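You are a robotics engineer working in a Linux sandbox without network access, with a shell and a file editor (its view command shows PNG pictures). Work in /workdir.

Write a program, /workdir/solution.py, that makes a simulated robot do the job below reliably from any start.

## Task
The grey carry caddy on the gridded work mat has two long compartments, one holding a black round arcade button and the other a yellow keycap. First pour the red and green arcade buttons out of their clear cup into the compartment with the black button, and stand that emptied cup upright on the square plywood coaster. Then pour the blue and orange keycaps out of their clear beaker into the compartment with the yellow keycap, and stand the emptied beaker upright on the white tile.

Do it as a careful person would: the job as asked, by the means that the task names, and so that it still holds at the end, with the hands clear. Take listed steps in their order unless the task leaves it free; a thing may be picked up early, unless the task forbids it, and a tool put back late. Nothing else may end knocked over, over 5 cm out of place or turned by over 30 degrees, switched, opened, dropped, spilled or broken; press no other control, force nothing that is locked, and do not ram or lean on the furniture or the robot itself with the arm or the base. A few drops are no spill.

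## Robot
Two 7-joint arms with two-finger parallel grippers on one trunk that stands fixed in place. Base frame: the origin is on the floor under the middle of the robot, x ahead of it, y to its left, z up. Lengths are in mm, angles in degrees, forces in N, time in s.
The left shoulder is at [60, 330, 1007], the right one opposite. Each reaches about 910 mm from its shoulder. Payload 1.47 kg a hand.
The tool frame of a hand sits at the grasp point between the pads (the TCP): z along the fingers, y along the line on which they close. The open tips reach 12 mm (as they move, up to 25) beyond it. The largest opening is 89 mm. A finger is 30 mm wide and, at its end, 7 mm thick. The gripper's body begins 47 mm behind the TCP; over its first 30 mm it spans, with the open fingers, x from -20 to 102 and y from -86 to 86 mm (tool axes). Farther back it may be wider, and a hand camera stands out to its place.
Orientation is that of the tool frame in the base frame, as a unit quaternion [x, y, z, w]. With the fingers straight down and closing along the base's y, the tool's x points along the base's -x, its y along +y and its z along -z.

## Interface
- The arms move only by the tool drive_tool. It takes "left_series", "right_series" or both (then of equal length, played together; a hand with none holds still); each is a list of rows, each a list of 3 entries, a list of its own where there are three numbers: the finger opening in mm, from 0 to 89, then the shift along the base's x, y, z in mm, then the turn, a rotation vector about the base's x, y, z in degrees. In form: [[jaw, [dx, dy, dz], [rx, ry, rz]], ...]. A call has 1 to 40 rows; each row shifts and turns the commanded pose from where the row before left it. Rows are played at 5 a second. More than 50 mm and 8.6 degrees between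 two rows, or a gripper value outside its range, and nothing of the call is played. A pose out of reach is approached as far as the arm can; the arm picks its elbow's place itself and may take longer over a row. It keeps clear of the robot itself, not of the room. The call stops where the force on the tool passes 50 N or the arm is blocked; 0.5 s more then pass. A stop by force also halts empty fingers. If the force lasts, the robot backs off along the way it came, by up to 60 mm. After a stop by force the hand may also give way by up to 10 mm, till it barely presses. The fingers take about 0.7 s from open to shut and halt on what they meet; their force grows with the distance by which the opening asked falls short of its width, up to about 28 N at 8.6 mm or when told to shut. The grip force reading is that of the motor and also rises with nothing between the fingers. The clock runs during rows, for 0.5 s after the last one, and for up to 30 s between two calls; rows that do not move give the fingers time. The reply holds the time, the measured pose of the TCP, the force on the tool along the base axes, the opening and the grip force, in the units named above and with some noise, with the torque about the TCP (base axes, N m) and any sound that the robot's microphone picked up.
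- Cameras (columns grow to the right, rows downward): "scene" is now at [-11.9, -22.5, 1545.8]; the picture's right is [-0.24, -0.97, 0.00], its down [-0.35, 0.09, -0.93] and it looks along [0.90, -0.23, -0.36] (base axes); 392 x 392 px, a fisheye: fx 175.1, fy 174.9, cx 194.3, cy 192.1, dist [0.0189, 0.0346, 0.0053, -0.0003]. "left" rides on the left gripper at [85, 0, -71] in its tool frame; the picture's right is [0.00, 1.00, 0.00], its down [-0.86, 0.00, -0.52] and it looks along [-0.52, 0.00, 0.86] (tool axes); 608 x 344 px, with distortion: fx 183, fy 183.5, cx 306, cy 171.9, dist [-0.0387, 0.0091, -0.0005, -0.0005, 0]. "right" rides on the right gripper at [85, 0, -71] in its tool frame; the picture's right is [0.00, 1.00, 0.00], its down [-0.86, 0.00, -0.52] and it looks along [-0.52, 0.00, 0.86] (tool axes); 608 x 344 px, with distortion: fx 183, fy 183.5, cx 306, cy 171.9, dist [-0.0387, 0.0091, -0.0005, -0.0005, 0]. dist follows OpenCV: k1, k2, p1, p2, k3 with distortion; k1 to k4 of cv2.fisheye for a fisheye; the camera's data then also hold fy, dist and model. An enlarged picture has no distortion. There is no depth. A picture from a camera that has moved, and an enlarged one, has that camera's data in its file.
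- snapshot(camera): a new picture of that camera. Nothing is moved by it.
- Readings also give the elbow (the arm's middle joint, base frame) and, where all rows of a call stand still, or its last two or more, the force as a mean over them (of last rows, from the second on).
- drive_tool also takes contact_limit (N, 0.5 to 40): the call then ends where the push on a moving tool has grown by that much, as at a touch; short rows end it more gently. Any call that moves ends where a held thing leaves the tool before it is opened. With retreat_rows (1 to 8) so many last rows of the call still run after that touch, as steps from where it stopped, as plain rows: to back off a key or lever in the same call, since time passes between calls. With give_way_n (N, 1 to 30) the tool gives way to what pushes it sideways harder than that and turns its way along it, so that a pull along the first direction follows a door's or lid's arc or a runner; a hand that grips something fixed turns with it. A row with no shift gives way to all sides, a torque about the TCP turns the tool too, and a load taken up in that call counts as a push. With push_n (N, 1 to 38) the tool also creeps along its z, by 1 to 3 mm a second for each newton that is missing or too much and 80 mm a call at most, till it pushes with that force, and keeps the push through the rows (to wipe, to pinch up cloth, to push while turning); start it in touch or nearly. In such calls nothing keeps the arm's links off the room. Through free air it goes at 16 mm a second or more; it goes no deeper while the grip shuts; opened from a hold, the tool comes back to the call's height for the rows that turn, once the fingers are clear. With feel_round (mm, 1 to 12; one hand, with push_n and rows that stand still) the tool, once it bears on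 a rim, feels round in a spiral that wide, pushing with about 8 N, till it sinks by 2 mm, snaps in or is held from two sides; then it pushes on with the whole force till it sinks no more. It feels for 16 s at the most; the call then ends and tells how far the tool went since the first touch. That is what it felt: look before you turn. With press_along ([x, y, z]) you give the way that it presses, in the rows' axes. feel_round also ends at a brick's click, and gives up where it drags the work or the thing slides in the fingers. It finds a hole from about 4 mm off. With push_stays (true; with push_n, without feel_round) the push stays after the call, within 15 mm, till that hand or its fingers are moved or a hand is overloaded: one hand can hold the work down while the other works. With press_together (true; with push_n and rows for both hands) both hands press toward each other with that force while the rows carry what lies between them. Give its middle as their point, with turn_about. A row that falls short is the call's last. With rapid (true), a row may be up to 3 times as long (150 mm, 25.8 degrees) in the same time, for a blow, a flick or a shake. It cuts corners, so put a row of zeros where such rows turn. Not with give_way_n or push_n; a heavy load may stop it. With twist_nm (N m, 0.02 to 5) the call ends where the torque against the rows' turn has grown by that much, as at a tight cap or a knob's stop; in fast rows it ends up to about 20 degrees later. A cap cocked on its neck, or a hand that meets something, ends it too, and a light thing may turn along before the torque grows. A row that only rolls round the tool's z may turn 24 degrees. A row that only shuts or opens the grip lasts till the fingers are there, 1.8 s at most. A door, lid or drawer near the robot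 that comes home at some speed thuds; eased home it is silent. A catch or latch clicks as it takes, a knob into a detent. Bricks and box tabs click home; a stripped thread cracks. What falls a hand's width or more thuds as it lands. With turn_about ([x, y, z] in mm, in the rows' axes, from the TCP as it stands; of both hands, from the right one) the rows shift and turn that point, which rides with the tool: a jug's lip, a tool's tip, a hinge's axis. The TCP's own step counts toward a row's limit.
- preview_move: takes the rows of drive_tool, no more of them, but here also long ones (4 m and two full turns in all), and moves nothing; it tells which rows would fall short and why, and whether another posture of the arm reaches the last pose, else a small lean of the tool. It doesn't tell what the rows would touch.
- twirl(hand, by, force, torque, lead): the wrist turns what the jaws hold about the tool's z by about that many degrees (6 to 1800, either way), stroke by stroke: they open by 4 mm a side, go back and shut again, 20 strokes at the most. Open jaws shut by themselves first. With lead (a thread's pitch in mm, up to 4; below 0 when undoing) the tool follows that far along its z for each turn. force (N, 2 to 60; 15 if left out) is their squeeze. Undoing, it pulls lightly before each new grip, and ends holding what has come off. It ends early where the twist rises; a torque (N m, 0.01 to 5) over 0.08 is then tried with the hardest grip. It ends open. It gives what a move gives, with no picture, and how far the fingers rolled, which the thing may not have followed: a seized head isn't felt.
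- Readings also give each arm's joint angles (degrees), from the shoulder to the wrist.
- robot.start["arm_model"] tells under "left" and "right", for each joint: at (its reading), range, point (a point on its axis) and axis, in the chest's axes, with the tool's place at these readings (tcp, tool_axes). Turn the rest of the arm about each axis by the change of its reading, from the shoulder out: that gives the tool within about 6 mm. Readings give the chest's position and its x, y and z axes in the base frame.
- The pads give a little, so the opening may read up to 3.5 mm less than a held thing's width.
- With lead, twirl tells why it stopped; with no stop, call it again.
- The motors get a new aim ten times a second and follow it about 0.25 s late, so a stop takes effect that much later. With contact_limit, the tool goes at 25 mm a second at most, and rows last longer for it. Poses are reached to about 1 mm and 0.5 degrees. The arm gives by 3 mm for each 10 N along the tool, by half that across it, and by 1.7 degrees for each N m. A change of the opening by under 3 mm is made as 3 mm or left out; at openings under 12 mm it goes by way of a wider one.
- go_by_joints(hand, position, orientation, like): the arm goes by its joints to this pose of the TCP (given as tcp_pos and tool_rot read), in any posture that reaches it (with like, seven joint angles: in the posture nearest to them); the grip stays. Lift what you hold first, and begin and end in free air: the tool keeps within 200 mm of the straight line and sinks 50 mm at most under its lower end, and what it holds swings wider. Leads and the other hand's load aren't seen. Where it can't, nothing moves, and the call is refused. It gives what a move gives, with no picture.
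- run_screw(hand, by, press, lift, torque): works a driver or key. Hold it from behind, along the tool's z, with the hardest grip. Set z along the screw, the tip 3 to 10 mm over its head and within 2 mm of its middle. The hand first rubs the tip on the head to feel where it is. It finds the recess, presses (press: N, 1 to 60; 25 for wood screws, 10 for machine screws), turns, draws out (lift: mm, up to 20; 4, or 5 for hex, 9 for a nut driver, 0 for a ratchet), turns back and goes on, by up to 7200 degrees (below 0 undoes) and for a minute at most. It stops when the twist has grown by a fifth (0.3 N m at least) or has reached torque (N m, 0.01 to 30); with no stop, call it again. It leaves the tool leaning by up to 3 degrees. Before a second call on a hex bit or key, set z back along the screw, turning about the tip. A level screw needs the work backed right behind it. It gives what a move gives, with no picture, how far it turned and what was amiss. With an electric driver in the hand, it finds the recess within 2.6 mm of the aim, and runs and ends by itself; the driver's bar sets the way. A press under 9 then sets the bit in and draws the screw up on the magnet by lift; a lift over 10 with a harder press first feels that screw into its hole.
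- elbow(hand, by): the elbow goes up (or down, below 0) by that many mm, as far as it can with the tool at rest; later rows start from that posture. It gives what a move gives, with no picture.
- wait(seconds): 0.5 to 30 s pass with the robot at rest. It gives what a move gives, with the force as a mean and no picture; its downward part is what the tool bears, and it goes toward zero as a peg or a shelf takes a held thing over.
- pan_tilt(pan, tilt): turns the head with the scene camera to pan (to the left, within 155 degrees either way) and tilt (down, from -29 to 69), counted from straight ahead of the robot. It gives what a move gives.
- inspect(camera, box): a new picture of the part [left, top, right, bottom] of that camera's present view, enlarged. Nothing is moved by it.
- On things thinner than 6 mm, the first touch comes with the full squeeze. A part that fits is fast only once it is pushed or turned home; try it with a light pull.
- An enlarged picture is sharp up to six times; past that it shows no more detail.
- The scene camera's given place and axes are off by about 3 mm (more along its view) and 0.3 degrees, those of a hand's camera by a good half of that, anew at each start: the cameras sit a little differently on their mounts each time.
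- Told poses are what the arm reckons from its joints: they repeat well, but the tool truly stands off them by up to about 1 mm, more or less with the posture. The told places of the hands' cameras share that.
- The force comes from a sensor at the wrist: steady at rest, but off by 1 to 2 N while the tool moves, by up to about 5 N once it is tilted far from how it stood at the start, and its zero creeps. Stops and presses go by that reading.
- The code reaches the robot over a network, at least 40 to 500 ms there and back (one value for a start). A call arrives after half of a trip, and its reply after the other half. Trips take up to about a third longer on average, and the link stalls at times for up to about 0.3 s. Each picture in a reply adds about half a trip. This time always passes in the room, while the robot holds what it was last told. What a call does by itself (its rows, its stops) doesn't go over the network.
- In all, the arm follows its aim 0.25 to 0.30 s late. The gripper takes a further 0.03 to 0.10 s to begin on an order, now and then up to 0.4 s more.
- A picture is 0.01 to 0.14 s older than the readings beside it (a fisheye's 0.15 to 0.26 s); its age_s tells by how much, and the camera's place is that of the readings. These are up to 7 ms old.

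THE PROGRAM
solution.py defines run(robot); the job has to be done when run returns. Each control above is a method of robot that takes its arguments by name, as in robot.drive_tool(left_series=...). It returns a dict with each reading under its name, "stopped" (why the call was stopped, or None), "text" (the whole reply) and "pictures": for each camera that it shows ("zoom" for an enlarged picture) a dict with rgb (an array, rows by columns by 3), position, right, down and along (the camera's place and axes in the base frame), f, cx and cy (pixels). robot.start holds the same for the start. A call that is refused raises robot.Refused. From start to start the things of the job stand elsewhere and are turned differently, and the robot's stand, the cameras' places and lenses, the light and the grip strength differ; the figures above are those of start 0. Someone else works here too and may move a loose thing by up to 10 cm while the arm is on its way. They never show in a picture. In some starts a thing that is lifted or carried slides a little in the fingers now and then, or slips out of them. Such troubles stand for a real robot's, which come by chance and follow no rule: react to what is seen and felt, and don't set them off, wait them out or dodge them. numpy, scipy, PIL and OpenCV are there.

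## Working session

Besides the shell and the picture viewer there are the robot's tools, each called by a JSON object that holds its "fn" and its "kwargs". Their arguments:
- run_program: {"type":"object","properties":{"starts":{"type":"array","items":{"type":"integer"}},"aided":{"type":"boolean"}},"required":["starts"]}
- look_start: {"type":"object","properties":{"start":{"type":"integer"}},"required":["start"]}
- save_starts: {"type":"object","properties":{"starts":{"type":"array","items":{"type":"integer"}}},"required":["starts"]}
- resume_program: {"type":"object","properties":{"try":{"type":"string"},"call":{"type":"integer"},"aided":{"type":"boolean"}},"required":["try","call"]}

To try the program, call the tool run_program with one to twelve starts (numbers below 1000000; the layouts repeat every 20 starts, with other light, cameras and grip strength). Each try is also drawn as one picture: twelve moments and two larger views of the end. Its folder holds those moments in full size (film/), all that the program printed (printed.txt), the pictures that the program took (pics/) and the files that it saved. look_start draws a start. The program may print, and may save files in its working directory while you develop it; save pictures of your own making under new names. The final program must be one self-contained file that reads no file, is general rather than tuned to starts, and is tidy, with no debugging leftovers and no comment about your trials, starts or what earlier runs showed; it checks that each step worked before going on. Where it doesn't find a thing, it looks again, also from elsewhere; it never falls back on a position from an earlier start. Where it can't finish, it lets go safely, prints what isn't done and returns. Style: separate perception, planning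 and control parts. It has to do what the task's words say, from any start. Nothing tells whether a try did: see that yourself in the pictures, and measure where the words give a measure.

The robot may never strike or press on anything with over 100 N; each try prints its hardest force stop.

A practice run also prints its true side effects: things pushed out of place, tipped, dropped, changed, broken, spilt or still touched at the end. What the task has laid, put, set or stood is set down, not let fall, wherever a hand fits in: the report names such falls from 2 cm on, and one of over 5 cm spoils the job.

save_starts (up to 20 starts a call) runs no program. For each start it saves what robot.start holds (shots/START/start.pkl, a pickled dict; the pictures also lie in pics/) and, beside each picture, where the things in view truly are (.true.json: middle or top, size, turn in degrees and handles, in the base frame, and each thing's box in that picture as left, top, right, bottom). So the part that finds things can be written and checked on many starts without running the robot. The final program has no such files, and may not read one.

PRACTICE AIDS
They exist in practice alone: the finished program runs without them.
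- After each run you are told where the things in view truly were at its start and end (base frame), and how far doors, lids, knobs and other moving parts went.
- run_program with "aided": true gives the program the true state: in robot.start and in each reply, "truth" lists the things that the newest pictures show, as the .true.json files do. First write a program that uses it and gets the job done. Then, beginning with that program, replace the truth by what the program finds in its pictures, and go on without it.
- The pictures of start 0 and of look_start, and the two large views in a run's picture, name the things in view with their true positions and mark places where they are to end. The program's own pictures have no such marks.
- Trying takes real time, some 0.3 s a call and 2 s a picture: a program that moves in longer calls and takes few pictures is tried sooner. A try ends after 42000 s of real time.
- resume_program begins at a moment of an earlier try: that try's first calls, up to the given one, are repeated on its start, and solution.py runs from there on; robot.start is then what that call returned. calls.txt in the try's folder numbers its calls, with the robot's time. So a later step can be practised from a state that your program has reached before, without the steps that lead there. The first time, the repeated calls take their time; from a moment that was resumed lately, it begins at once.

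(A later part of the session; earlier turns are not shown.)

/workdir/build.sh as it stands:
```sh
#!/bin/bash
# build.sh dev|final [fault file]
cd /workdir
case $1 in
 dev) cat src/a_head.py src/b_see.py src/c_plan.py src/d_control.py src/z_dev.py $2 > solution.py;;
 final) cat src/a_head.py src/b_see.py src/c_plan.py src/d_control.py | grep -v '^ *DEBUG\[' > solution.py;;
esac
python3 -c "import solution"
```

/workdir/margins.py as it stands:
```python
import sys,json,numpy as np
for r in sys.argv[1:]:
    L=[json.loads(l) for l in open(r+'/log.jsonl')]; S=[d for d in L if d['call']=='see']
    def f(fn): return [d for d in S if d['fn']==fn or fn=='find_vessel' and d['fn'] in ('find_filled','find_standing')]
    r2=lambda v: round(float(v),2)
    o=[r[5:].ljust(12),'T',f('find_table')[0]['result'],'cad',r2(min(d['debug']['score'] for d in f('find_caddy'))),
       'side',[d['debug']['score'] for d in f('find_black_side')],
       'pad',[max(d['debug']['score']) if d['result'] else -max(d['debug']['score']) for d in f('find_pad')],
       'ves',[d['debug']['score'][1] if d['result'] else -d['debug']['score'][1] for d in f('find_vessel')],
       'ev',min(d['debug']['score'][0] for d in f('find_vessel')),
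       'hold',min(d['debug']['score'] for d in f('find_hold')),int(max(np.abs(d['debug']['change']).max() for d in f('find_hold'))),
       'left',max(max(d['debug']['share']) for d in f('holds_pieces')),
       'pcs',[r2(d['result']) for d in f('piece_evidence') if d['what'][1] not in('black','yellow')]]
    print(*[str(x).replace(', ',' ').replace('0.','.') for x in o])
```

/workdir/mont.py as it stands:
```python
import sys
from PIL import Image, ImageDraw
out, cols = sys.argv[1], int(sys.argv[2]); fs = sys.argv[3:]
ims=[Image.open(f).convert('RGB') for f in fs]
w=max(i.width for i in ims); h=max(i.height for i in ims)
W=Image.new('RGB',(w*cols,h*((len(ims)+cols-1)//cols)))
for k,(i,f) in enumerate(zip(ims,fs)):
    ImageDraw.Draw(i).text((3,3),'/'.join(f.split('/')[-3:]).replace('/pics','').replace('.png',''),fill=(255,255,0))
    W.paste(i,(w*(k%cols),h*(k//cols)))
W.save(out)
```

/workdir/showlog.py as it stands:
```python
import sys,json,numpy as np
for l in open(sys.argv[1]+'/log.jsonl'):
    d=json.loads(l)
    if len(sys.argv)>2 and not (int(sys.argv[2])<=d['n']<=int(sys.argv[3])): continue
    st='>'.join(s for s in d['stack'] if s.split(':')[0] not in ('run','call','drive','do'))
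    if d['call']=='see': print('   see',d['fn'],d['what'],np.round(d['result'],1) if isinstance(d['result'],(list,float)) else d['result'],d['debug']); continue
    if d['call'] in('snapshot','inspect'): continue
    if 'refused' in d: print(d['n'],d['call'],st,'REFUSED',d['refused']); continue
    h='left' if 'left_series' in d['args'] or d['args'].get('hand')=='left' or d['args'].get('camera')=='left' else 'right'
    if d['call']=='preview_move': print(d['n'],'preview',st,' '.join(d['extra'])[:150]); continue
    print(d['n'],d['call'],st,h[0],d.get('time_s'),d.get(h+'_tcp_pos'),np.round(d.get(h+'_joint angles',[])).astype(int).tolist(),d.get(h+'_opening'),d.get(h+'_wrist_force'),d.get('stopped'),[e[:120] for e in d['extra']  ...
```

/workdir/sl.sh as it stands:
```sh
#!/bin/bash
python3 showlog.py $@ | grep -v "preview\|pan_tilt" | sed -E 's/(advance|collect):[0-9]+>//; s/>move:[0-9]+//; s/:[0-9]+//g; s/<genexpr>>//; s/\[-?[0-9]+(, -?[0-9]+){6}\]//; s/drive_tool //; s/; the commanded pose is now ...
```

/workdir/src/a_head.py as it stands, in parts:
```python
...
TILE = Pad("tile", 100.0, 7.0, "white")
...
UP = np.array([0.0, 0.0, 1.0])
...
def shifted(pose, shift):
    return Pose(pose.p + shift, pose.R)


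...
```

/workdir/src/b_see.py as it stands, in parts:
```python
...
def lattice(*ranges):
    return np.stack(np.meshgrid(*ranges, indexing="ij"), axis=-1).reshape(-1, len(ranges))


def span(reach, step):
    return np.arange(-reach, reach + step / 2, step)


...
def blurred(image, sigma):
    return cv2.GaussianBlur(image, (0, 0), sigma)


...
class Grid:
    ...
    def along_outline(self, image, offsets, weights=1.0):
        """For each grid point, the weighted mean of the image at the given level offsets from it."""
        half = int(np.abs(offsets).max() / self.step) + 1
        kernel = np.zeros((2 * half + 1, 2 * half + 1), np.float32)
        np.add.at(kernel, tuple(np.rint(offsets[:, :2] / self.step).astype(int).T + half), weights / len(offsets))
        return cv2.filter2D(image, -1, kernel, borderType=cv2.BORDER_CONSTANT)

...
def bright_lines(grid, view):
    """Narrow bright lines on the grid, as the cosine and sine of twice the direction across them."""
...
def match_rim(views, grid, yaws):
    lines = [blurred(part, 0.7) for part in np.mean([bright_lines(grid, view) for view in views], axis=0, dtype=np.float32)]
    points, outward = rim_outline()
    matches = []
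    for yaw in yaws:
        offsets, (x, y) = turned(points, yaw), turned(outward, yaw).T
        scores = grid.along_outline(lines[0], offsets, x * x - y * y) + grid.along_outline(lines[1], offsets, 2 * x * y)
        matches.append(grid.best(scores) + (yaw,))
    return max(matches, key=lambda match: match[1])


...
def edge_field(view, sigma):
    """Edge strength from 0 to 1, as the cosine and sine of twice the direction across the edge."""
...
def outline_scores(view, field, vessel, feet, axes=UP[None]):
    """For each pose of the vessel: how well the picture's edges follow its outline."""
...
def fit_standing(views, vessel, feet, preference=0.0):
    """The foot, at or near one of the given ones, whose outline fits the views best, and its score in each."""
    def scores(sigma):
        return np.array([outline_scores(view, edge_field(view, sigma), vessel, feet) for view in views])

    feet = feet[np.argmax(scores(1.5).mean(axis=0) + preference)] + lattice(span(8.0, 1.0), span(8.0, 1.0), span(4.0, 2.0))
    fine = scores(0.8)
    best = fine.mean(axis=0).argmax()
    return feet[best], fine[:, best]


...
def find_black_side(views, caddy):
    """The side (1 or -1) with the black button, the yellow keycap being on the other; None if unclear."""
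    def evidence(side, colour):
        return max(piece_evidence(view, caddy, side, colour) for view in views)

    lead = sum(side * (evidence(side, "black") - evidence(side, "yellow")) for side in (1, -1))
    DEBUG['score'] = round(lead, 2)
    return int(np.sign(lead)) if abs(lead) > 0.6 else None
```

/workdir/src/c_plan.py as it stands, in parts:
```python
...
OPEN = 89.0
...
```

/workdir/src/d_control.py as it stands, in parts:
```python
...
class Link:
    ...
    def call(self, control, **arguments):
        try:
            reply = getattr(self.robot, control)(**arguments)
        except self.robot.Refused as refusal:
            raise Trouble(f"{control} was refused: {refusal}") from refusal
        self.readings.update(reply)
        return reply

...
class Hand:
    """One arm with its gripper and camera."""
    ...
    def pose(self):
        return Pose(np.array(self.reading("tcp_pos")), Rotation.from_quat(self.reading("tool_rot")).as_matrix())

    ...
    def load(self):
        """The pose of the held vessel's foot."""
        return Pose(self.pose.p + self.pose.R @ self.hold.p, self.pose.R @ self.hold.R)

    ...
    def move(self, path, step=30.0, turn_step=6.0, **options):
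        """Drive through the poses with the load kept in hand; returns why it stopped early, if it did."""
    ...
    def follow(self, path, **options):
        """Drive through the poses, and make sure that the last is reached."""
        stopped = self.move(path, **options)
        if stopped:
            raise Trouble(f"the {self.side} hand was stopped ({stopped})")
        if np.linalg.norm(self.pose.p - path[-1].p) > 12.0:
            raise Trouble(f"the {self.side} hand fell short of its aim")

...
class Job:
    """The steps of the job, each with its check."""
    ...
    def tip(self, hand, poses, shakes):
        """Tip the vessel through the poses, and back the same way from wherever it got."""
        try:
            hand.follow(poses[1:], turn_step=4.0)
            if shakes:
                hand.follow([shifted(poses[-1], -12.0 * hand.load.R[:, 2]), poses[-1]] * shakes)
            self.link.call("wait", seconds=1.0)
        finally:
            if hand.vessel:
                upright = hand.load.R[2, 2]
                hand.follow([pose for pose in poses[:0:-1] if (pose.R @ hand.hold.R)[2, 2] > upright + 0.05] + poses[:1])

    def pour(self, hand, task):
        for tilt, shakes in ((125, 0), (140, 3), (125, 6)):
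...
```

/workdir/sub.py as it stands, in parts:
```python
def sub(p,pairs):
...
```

View /workdir/runs/014_start53/film.png

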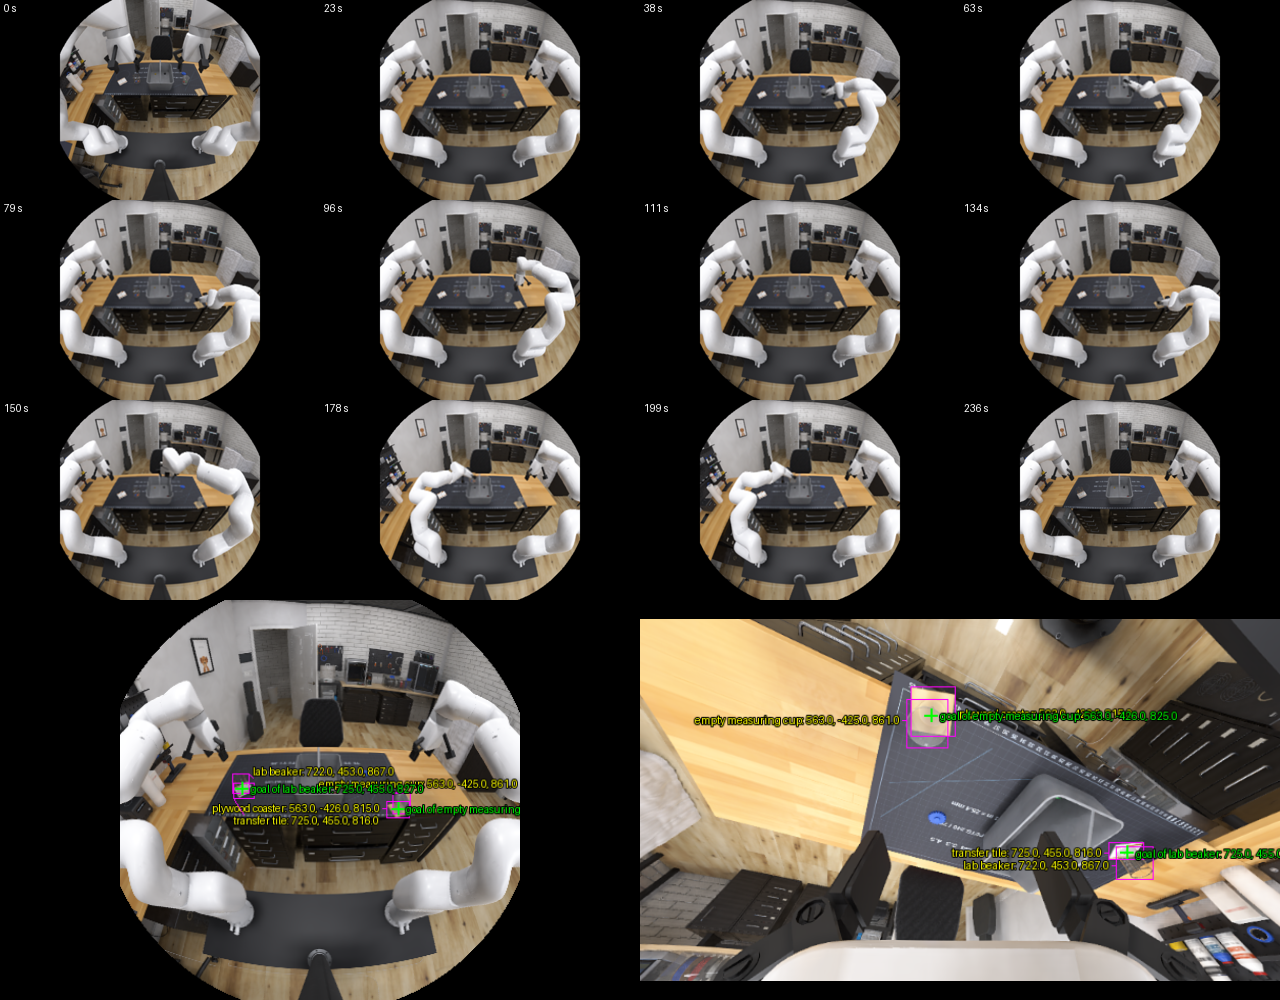

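```bash
cd /workdir && ls runs/014_start53/pics | grep -v json | tr '\n' ' '; mkdir -p view; python3 mont.py /workdir/view/a.png 2 $(ls runs/014_start53/pics/*zoom*.png | tail -3 | head -3 | tr '\n' ' ') $(ls runs/014_start53/pics/*zoom*.png | sed -n 5p)
```

```text
000_left.png 000_right.png 000_scene.png 003_left.png 005_left.png 008_right.png 010_right.png 013_zoom.png 017_right.png 019_right.png 022_right.png 025_right.png 029_right.png 031_zoom.png 032_left.png 035_right.png 037_zoom.png 038_left.png 045_right.png 055_zoom.png 056_left.png 057_right.png 061_right.png 065_right.png 068_right.png 072_right.png 082_right.png 086_right.png 092_right.png 098_right.png 099_zoom.png 105_left.png 108_left.png 110_left.png 113_left.png 117_left.png 119_zoom.png 120_right.png 122_left.png 125_zoom.png 126_right.png 132_left.png 136_left.png 142_left.png 148_left.png 149_zoom.png 154_right.png 
```

View /workdir/view/a.png

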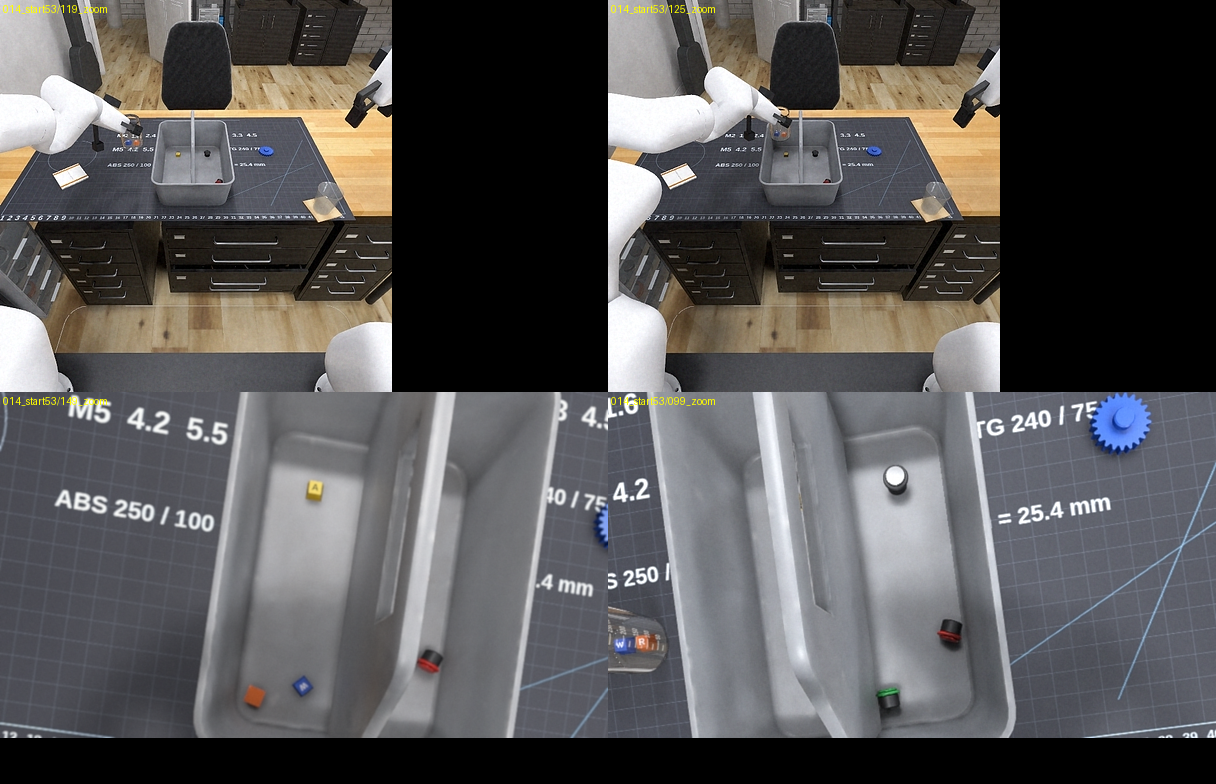

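```bash
cd /workdir && cat > src/fault_b.py <<'E'

# ---- injected faults: loose holds, drops, a pad that is gone
STATE = {}
_survey, _vwl, _fpad, _grip = Job.survey, Hand.view_with_load, find_pad, Hand.grip
MODES = {620: 0, 700: 1, 742: 2}
def survey(self):
    _survey(self); x = self.scene.caddy.centre[0]
    STATE.update(job=self, mode=MODES[min(MODES, key=lambda k: abs(k - x))], looks={}, grips={})
    print('FAULT mode', STATE['mode'])
def drop(hand):
    print('FAULT drop', hand.vessel.name, 'from', hand.load.p.round())
    hand.link.call('drive_tool', **{f'{hand.side}_series': [[89., [0.] * 3, [0.] * 3]] * 3})
    hand.link.call('drive_tool', **{f'{hand.side}_series': [[89., [0.] * 3, [0.] * 3]] * 3})
def grip(self, vessel):
    n = STATE['grips'][vessel] = STATE['grips'].get(vessel, 0) + 1
    if STATE['mode'] == 0 and n == 1:
        print('FAULT high grip'); self.move([shifted(self.pose, 22.0 * UP)], step=10.0)
    _grip(self, vessel)
def view_with_load(self):
    view = _vwl(self)
    where = [f.name for f in traceback.extract_stack() if f.name in ('hover_over', 'pick_up')]
    if where:
        key = (self.vessel.name, where[0]); n = STATE['looks'][key] = STATE['looks'].get(key, 0) + 1
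        if (STATE['mode'], *key, n) in ((1, 'cup', 'hover_over', 1), (1, 'beaker', 'pick_up', 1), (1, 'beaker', 'hover_over', 1), (2, 'cup', 'pick_up', 1)):
            drop(self); self.jaw = OPEN
    return view
def find_pad(views, pad, *a, **k):
    return None if STATE.get('mode') == 2 and pad == TILE else _fpad(views, pad, *a, **k)
Job.survey, Hand.view_with_load, Hand.grip = survey, view_with_load, grip
E
./build.sh dev src/fault_b.py
```

```text
(no output)
```

{"fn": "run_program", "kwargs": {"starts": [5,12,13], "aided": true}}

```text
start 5: the program ran to its end; ended at 257 s after 163 calls; force stops 0; side effects: none; picture: runs/015_start5/film.png
truly, at the start (base frame, mm): empty measuring cup middle [575.0, -280.0, 856.0], turned -90.0 degrees; caddy top [620.0, -59.0, 817.0], turned 0.0 degrees; arcade button middle [575.0, -267.0, 827.0], turned -90.0 degrees; arcade button middle [575.0, -293.0, 827.0], turned -90.0 degrees; plywood coaster middle [450.0, -276.0, 815.0], turned -75.0 degrees; lab beaker middle [588.0, 260.0, 860.0], turned 0.0 degrees; caddy top [620.0, 58.0, 817.0], turned 0.0 degrees; transfer tile middle [518.0, 381.0, 816.0], turned -120.0 degrees
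truly, at the end (base frame, mm): empty measuring cup middle [453.0, -277.0, 861.0], turned -72.0 degrees; caddy top [620.0, -59.0, 817.0], turned 0.0 degrees; plywood coaster middle [450.0, -276.0, 815.0], turned -75.0 degrees; lab beaker middle [520.0, 378.0, 867.0], turned 22.0 degrees; caddy top [620.0, 58.0, 817.0], turned 0.0 degrees; keycap middle [481.0, 97.0, 826.0], turned 142.0 degrees; keycap middle [580.0, 26.0, 822.0], turned -140.0 degrees; transfer tile middle [518.0, 381.0, 816.0], turned -120.0 degrees
truly, parts that move: wide cabinet first drawer slides from 0 (shut) to 317 (open) mm: 0 at the start, 0 to 0 on the way, 0 at the end; middle cabinet first drawer slides from 0 (shut) to 383 (open) mm: 0 at the start, 0 to 0 on the way, 0 at the end; middle cabinet second drawer slides from 0 (shut) to 383 (open) mm: -0 at the start, -0 to -0 on the way, -0 at the end
FAULT mode 0
FAULT high grip
Trying again, because the cup has slid too far in the fingers.
FAULT high grip
Trying again, because the beaker has slid too far in the fingers.

start 12: the program ran to its end; ended at 358 s after 211 calls; force stops 0; side effects: none; picture: runs/015_start12/film.png
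truly, at the start (base frame, mm): empty measuring cup middle [655.0, -330.0, 856.0], turned -90.0 degrees; caddy top [700.0, -109.0, 817.0], turned 0.0 degrees; arcade button middle [655.0, -317.0, 827.0], turned -90.0 degrees; arcade button middle [655.0, -343.0, 827.0], turned -90.0 degrees; plywood coaster middle [693.0, -452.0, 815.0], turned -33.0 degrees; lab beaker middle [668.0, 210.0, 860.0], turned 0.0 degrees; caddy top [700.0, 8.0, 817.0], turned 0.0 degrees; transfer tile middle [684.0, 343.0, 816.0], turned -34.0 degrees
truly, at the end (base frame, mm): empty measuring cup middle [693.0, -452.0, 861.0], turned -100.0 degrees; caddy top [700.0, -109.0, 817.0], turned 0.0 degrees; arcade button middle [621.0, -132.0, 827.0], turned 82.0 degrees; arcade button middle [601.0, -86.0, 827.0], turned -164.0 degrees; plywood coaster middle [693.0, -452.0, 815.0], turned -33.0 degrees; lab beaker middle [683.0, 342.0, 867.0], turned 15.0 degrees; caddy top [700.0, 8.0, 817.0], turned 0.0 degrees; keycap middle [574.0, -30.0, 822.0], turned 24.0 degrees; keycap middle [567.0, -4.0, 826.0], turned -113.0 degrees; transfer tile middle [684.0, 343.0, 816.0], turned -34.0 degrees
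truly, parts that move: wide cabinet first drawer slides from 0 (shut) to 317 (open) mm: 0 at the start, 0 to 0 on the way, 0 at the end; end cabinet first drawer slides from 0 (shut) to 383 (open) mm: 0 at the start, 0 to 0 on the way, 0 at the end; middle cabinet first drawer slides from 0 (shut) to 383 (open) mm: 0 at the start, 0 to 0 on the way, 0 at the end; middle cabinet second drawer slides from 0 (shut) to 383 (open) mm: -0 at the start, -0 to -0 on the way, -0 at the end
FAULT mode 1
FAULT drop cup from [ 692. -457.  844.]
Trying again, because the cup is no longer between the fingers.
FAULT drop beaker from [667. 208. 853.]
Trying again, because the beaker is no longer between the fingers.
FAULT drop beaker from [684. 338. 840.]
Trying again, because the beaker is no longer between the fingers.

start 13: the program ran to its end; ended at 261 s after 145 calls; force stops 0; side effects: none; picture: runs/015_start13/film.png
truly, at the start (base frame, mm): empty measuring cup middle [697.0, -280.0, 856.0], turned -90.0 degrees; caddy top [742.0, -59.0, 817.0], turned 0.0 degrees; arcade button middle [697.0, -267.0, 827.0], turned -90.0 degrees; arcade button middle [697.0, -293.0, 827.0], turned -90.0 degrees; plywood coaster middle [563.0, -426.0, 815.0], turned 16.0 degrees; lab beaker middle [710.0, 260.0, 860.0], turned 0.0 degrees; caddy top [742.0, 58.0, 817.0], turned 0.0 degrees; transfer tile middle [725.0, 455.0, 816.0], turned 38.0 degrees
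truly, at the end (base frame, mm): empty measuring cup middle [559.0, -426.0, 861.0], turned -113.0 degrees; caddy top [742.0, -59.0, 817.0], turned 0.0 degrees; plywood coaster middle [563.0, -426.0, 815.0], turned 16.0 degrees; lab beaker middle [711.0, 257.0, 860.0], turned 1.0 degrees; caddy top [742.0, 58.0, 817.0], turned 0.0 degrees; transfer tile middle [725.0, 455.0, 816.0], turned 38.0 degrees
truly, parts that move: wide cabinet first drawer slides from 0 (shut) to 317 (open) mm: 0 at the start, 0 to 0 on the way, 0 at the end; middle cabinet first drawer slides from 0 (shut) to 383 (open) mm: 0 at the start, 0 to 0 on the way, 0 at the end; middle cabinet second drawer slides from 0 (shut) to 383 (open) mm: -0 at the start, -0 to -0 on the way, -0 at the end
FAULT mode 2
FAULT drop cup from [ 697. -282.  852.]
Trying again, because the cup is no longer between the fingers.
Giving up, because the tile was not found.
Not done: standing the beaker on the tile.
```

```bash
cd /workdir && python3 margins.py runs/015* && ./sl.sh runs/015_start5 | sed -n 18,60p
```

```text
015_start12  T 812.0 cad .35 side [-1.74] pad [.75 .75 .69 .63 .41 .65 .67 .72 .58] ves [.57 .5 .45 .46 .39 .41 .35 .49 .51 .54 .53 .57 .52 .5] ev 1.0 hold .33 16 left .0 pcs [.66 .56 .9 .74]
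015_start13  T 814.0 cad .38 side [-1.79] pad [.76 .65 .57 .31] ves [.55 .35 .47 .42 .38 .51 .43 .53 .53 .51] ev 1.0 hold .41 3 left .0 pcs [.5 .45]
015_start5   T 813.0 cad .41 side [-1.83] pad [.75 .79 .61 .5 .65 .71 .51] ves [.56 .37 .46 .4 .34 .45 .46 .46 .53 .52 .51 .52 .48] ev 1.0 hold .33 17 left .0 pcs [.58 .48 .68 .92]
14 pick_up>approach>feel_way>follow r 30.9 [544.4, -310.7, 916.3]  88.8 [0.2, -0.1, 0.6]
   see find_filled ['cup'] [ 576. -279.  813.] {'score': [1.0, 0.4]}
16 pick_up>approach>feel_way>follow r 34.0 [573.1, -281.1, 876.8]  88.8 [0.0, -0.5, 0.6]
   see find_filled ['cup'] [ 577. -279.  813.] {'score': [1.0, 0.34]}
18 pick_up>grip r 35.4 [573.2, -281.5, 898.4]  88.8 [-0.1, 0.3, 0.2]
19 pick_up>grip>grip>set_jaw r 36.8 [573.2, -281.5, 898.6]  75.2 [0.0, 0.0, 0.5]
20 pick_up>follow r 38.5 [573.3, -281.6, 938.7]  75.2 [0.5, 0.2, 0.3]
   see find_hold ['cup'] [59.4  0.  60.4] {'score': 0.4, 'change': [17.0, 0.0, 12.0, 0.0]}
23 recover>withdraw>follow r 40.9 [576.6, -280.0, 923.5]  75.2 [0.2, -0.1, -0.1]
24 recover>withdraw>set_down r 44.4 [577.0, -279.3, 898.8]  75.2 [0.1, -0.2, 0.8] stopped in row 15 (right hand): the force on the tool changed by as much as was asked; the commanded pose now lies on 
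25 recover>withdraw>set_down>let_go>set_jaw r 45.9 [577.0, -279.3, 898.8]  88.8 [-0.2, -0.3, 0.6]
26 recover>withdraw>set_down>let_go r 48.1 [524.6, -333.6, 972.5]  88.8 [0.2, -0.2, 0.4]
27 recover>withdraw>park r 49.9 [524.4, -333.8, 1141.0]  88.8 [0.1, -0.1, 0.5]
28 go_by_joints recover>withdraw>park>go_by_joints r 51.5 [500.1, -380.3, 1201.8]  88.8 [0.5, -0.1, -0.1]
   see find_caddy [] [6.22e+02 4.00e+00 8.13e+02 5.00e-01] {'score': 0.41609492897987366}
34 pick_up>approach_again>close_views>follow r 55.8 [528.2, -297.4, 1028.1]  88.8 [0.2, 0.3, -0.4]
37 pick_up>approach_again>close_views>follow r 58.4 [585.7, -243.1, 1031.6]  88.8 [0.1, 0.6, 0.3]
40 pick_up>approach_again>close_views>follow r 61.9 [514.2, -242.1, 1020.7]  88.8 [0.4, 0.4, -0.2]
43 pick_up>approach_again>close_views>follow r 66.8 [515.4, -339.7, 1014.1]  88.8 [0.5, 0.0, 0.4]
   see find_standing ['cup'] [ 579. -278.  815.] {'score': [1.0, 0.45], 'each': [0.5099999904632568, 0.23000000417232513, 0.550000011920929, 0.5099999904632568]}
45 pick_up>approach_again>park r 69.4 [515.6, -340.7, 1142.4]  88.8 [0.5, 0.2, 0.4]
46 go_by_joints pick_up>approach_again>park>go_by_joints r 71.9 [500.6, -380.3, 1202.1]  88.8 [-0.1, 0.1, 0.2]
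48 pick_up>approach_again>follow r 75.1 [524.4, -334.7, 953.2]  88.8 [0.0, 0.0, 0.6]
49 pick_up>approach_again>feel_way>follow r 79.9 [575.6, -280.7, 879.7]  88.8 [0.4, -0.1, 0.2]
50 pick_up>grip>grip>set_jaw r 81.3 [575.5, -280.8, 879.7]  74.4 [-0.6, -0.2, 0.5]
51 pick_up>follow r 83.0 [575.9, -281.7, 919.4]  74.4 [0.2, -0.2, -0.4]
   see find_hold ['cup'] [44.4  0.  48.4] {'score': 0.43, 'change': [2.0, 0.0, 0.0, 0.0]}
54 pour>bring_over>carry>follow r 85.6 [589.8, -216.2, 1021.4]  74.4 [0.6, -0.1, -0.4]
   see find_hold ['cup'] [45.2  0.  48.7] {'score': 0.44, 'change': [2.0, 0.0, 1.0, 1.0]}
   see find_caddy [] [6.24e+02 4.00e+00 8.13e+02 5.00e-01] {'score': 0.5074791312217712}
59 pour>bring_over>carry>follow r 90.1 [622.8, -64.3, 1021.6]  74.4 [0.1, -0.5, -0.3]
   see find_hold ['cup'] [45.4 -1.  48.4] {'score': 0.38, 'change': [3.0, -1.0, 0.0, 0.0]}
   see find_caddy [] [6.24e+02 4.00e+00 8.13e+02 5.00e-01] {'score': 0.4603763818740845}
64 pour>tip>follow r 101.2 [586.2, -71.2, 1004.4]  74.4 [-0.2, -0.3, 0.4] None ['heard: thud, thud']
65 pour>tip>follow r 102.2 [581.9, -72.0, 1004.0]  74.4 [0.2, -0.6, 0.2]
66 wait pour>tip r 103.7 [581.9, -71.9, 1003.9]  74.4 [0.1, -0.6, 0.1]
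67 pour>tip>follow r 110.2 [622.7, -63.6, 1022.3]  74.4 [-0.5, -0.2, 0.4]
   see find_hold ['cup'] [45.4 -1.  48.4] {'score': 0.43, 'change': [3.0, -1.0, 0.0, 0.0]}
   see holds_pieces ['cup'] False {'share': [0.0, 0.0]}
70 stand>hover_over>follow r 114.8 [452.2, -270.7, 909.8]  73.2 [-0.1, -0.1, 1.0]
   see find_hold ['cup'] [40.4 -3.  50.4] {'score': 0.33, 'change': [-2.0, -3.0, 2.0, 0.0]}
   see find_pad ['coaster'] [ 452.  -276.5  818. ] {'score': [0.61]}
72 stand>hover_over>follow r 116.5 [446.1, -280.9, 907.8]  73.2 [0.4, 0.0, 0.2]
```

```bash
cd /workdir && ./build.sh final && awk 'length>120{print FILENAME":"FNR": "length": "$0}' solution.py; python3 -m pyflakes solution.py 2>&1 | head; python3 -m pycodestyle --max-line-length=120 solution.py 2>&1 | head -30; python3 - <<'E'
import ast,re
s=open('/workdir/solution.py').read()
t=ast.parse(s)
names=set()
for n in ast.walk(t):
    if isinstance(n,(ast.FunctionDef,ast.ClassDef)): names.add(n.name)
for n in t.body:
    if isinstance(n,ast.Assign):
        for x in ast.walk(n.targets[0]):
            if isinstance(x,ast.Name): names.add(x.id)
for n in sorted(names):
    if len(re.findall(r'\b'+n+r'\b',s))<2: print('unused',n)
E
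cat sub.py; python3 - <<'E'
import json
names={}
for s in range(20):
    for c in('left','right','scene'):
        for t in json.load(open(f'/workdir/shots/{s}/pics/000_{c}.true.json'))['things']: names[t['name']]=t.get('size')
print(names)
E
```

```text
solution.py:267: 124:     lines = [blurred(part, 0.7) for part in np.mean([bright_lines(grid, view) for view in views], axis=0, dtype=np.float32)]
solution.py:401: 123:     feet = feet[np.argmax(scores(1.5).mean(axis=0) + preference)] + lattice(span(8.0, 1.0), span(8.0, 1.0), span(4.0, 2.0))
solution.py:437: 132:         best = np.argmax(scores - 0.002 * np.linalg.norm(feet - hold.p, axis=1) - 0.2 * np.linalg.norm(axes - hold.R[:, 2], axis=1))
solution.py:989: 133:         """Views of what stands at a point, from close by, from one direction after another, each taken only when it is asked for."""
solution.py:1102: 121:                 hand.follow([pose for pose in poses[:0:-1] if (pose.R @ hand.hold.R)[2, 2] > upright + 0.05] + poses[:1])
python3.13: No module named pyflakes
python3.13: No module named pycodestyle
unused run
def sub(p,pairs):
    s=open('/workdir/src/'+p).read()
    for a,b in pairs:
        if isinstance(a,tuple):
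            i=s.index(a[0]); j=s.index(a[1],i); s=s[:i]+b+s[j:]
        else:
            assert s.count(a)==1,(p,a,s.count(a))
            s=s.replace(a,b)
    open('/workdir/src/'+p,'w').write(s)
{'empty measuring cup': [76.0, 74.0, 85.0], 'caddy': [316.0, 99.0], 'arcade button': [22.0, 22.0, 20.0], 'plywood coaster': [90.0, 90.0, 5.0], 'lab beaker': [75.0, 71.0, 95.0], 'transfer tile': [100.0, 100.0, 7.0]}
```

```bash
cd /workdir && python3 - <<'E'
from sub import sub
sub('b_see.py',[
("""    lines = [blurred(part, 0.7) for part in np.mean([bright_lines(grid, view) for view in views], axis=0, dtype=np.float32)]
""","""    lines = np.mean([bright_lines(grid, view) for view in views], axis=0, dtype=np.float32)
    cosines, sines = (blurred(part, 0.7) for part in lines)
"""),
("grid.along_outline(lines[0], offsets, x * x - y * y) + grid.along_outline(lines[1], offsets, 2 * x * y)",
 "grid.along_outline(cosines, offsets, x * x - y * y) + grid.along_outline(sines, offsets, 2 * x * y)"),
("""    def scores(sigma):
        return np.array([outline_scores(view, edge_field(view, sigma), vessel, feet) for view in views])

    feet = feet[np.argmax(scores(1.5).mean(axis=0) + preference)] + lattice(span(8.0, 1.0), span(8.0, 1.0), span(4.0, 2.0))
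    fine = scores(0.8)
    best = fine.mean(axis=0).argmax()
    return feet[best], fine[:, best]
""","""    def scores(places, sigma):
        return np.array([outline_scores(view, edge_field(view, sigma), vessel, places) for view in views])

    rough = feet[np.argmax(scores(feet, 1.5).mean(axis=0) + preference)]
    nearby = rough + lattice(span(8.0, 1.0), span(8.0, 1.0), span(4.0, 2.0))
    fine = scores(nearby, 0.8)
    best = fine.mean(axis=0).argmax()
    return nearby[best], fine[:, best]
"""),
("""        best = np.argmax(scores - 0.002 * np.linalg.norm(feet - hold.p, axis=1) - 0.2 * np.linalg.norm(axes - hold.R[:, 2], axis=1))
""","""        slide, swivel = np.linalg.norm(feet - hold.p, axis=1), np.linalg.norm(axes - hold.R[:, 2], axis=1)
        best = np.argmax(scores - 0.002 * slide - 0.2 * swivel)
"""),
("""    return int(np.sign(lead)) if abs(lead) > 0.6 else None
""","""    return int(np.sign(lead)) if abs(lead) > 0.6 else None


"""),
])
sub('d_control.py',[
('''"""Views of what stands at a point, from close by, from one direction after another, each taken only when it is asked for."""''',
 '''"""Close views of what stands at a point, from one side after another, each taken when it is asked for."""'''),
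("""                upright = hand.load.R[2, 2]
                hand.follow([pose for pose in poses[:0:-1] if (pose.R @ hand.hold.R)[2, 2] > upright + 0.05] + poses[:1])
""","""                upright = hand.load.R[2, 2]
                passed = [pose for pose in poses[1:] if (pose.R @ hand.hold.R)[2, 2] > upright + 0.05]
                hand.follow(passed[::-1] + poses[:1])
"""),
])
for f in('a_head.py','b_see.py','c_plan.py'):
    s=open('src/'+f).read().rstrip('\n')+'\n\n\n'; open('src/'+f,'w').write(s)
E
./build.sh final && awk 'length>120{print FILENAME":"FNR": "length": "$0}' solution.py; grep -n -B4 -A2 '^# =====' solution.py | head -70; grep -n "DEBUG\|score\b" solution.py; wc solution.py; cp -r src src_v2
```

```text
11-import cv2
12-import numpy as np
13-from scipy.spatial.transform import Rotation
14-
15:# ======================================================================================
16-# The things of the job, and common geometry
17:# ======================================================================================
18-
19-Vessel = namedtuple("Vessel", "name height rim foot width piece_height contents")
--
112-                                      np.full(count, level * vessel.height)]))
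113-    return np.vstack(rings)
114-
115-
116:# ======================================================================================
117-# Perception
118:# ======================================================================================
119-
120-REACH_LOW, REACH_HIGH = np.array([300.0, -800.0]), np.array([1100.0, 800.0])
--
483-    lead = sum(side * (evidence(side, "black") - evidence(side, "yellow")) for side in (1, -1))
484-    return int(np.sign(lead)) if abs(lead) > 0.6 else None
485-
486-
487:# ======================================================================================
488-# Planning
489:# ======================================================================================
490-
491-OPEN = 89.0
--
772-                costs.append(cost - share)
773-        return self.rank(paths, np.array(costs))
774-
775-
776:# ======================================================================================
777-# Control
778:# ======================================================================================
779-
780-ATTEMPTS = 5
213:        """The place and the value of the highest score."""
282:    centre, score, yaw = match_rim(views, Grid(z, 2.0, centre, 240.0), yaw + np.arange(-2.0, 2.1, 0.5))
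283:    return Caddy((centre[0], centre[1], table), yaw) if score > 0.15 else None
301:    """The best place, score and yaw. The clearest side is left out, so that a mere edge or corner counts little."""
321:    centre, score, _ = max(found, key=lambda match: match[1])
323:    return centre if score > (0.2 if expected else 0.45) else None
398:    """The foot, at or near one of the given ones, whose outline fits the views best, and its score in each."""
 1248  6825 59817 solution.py
```

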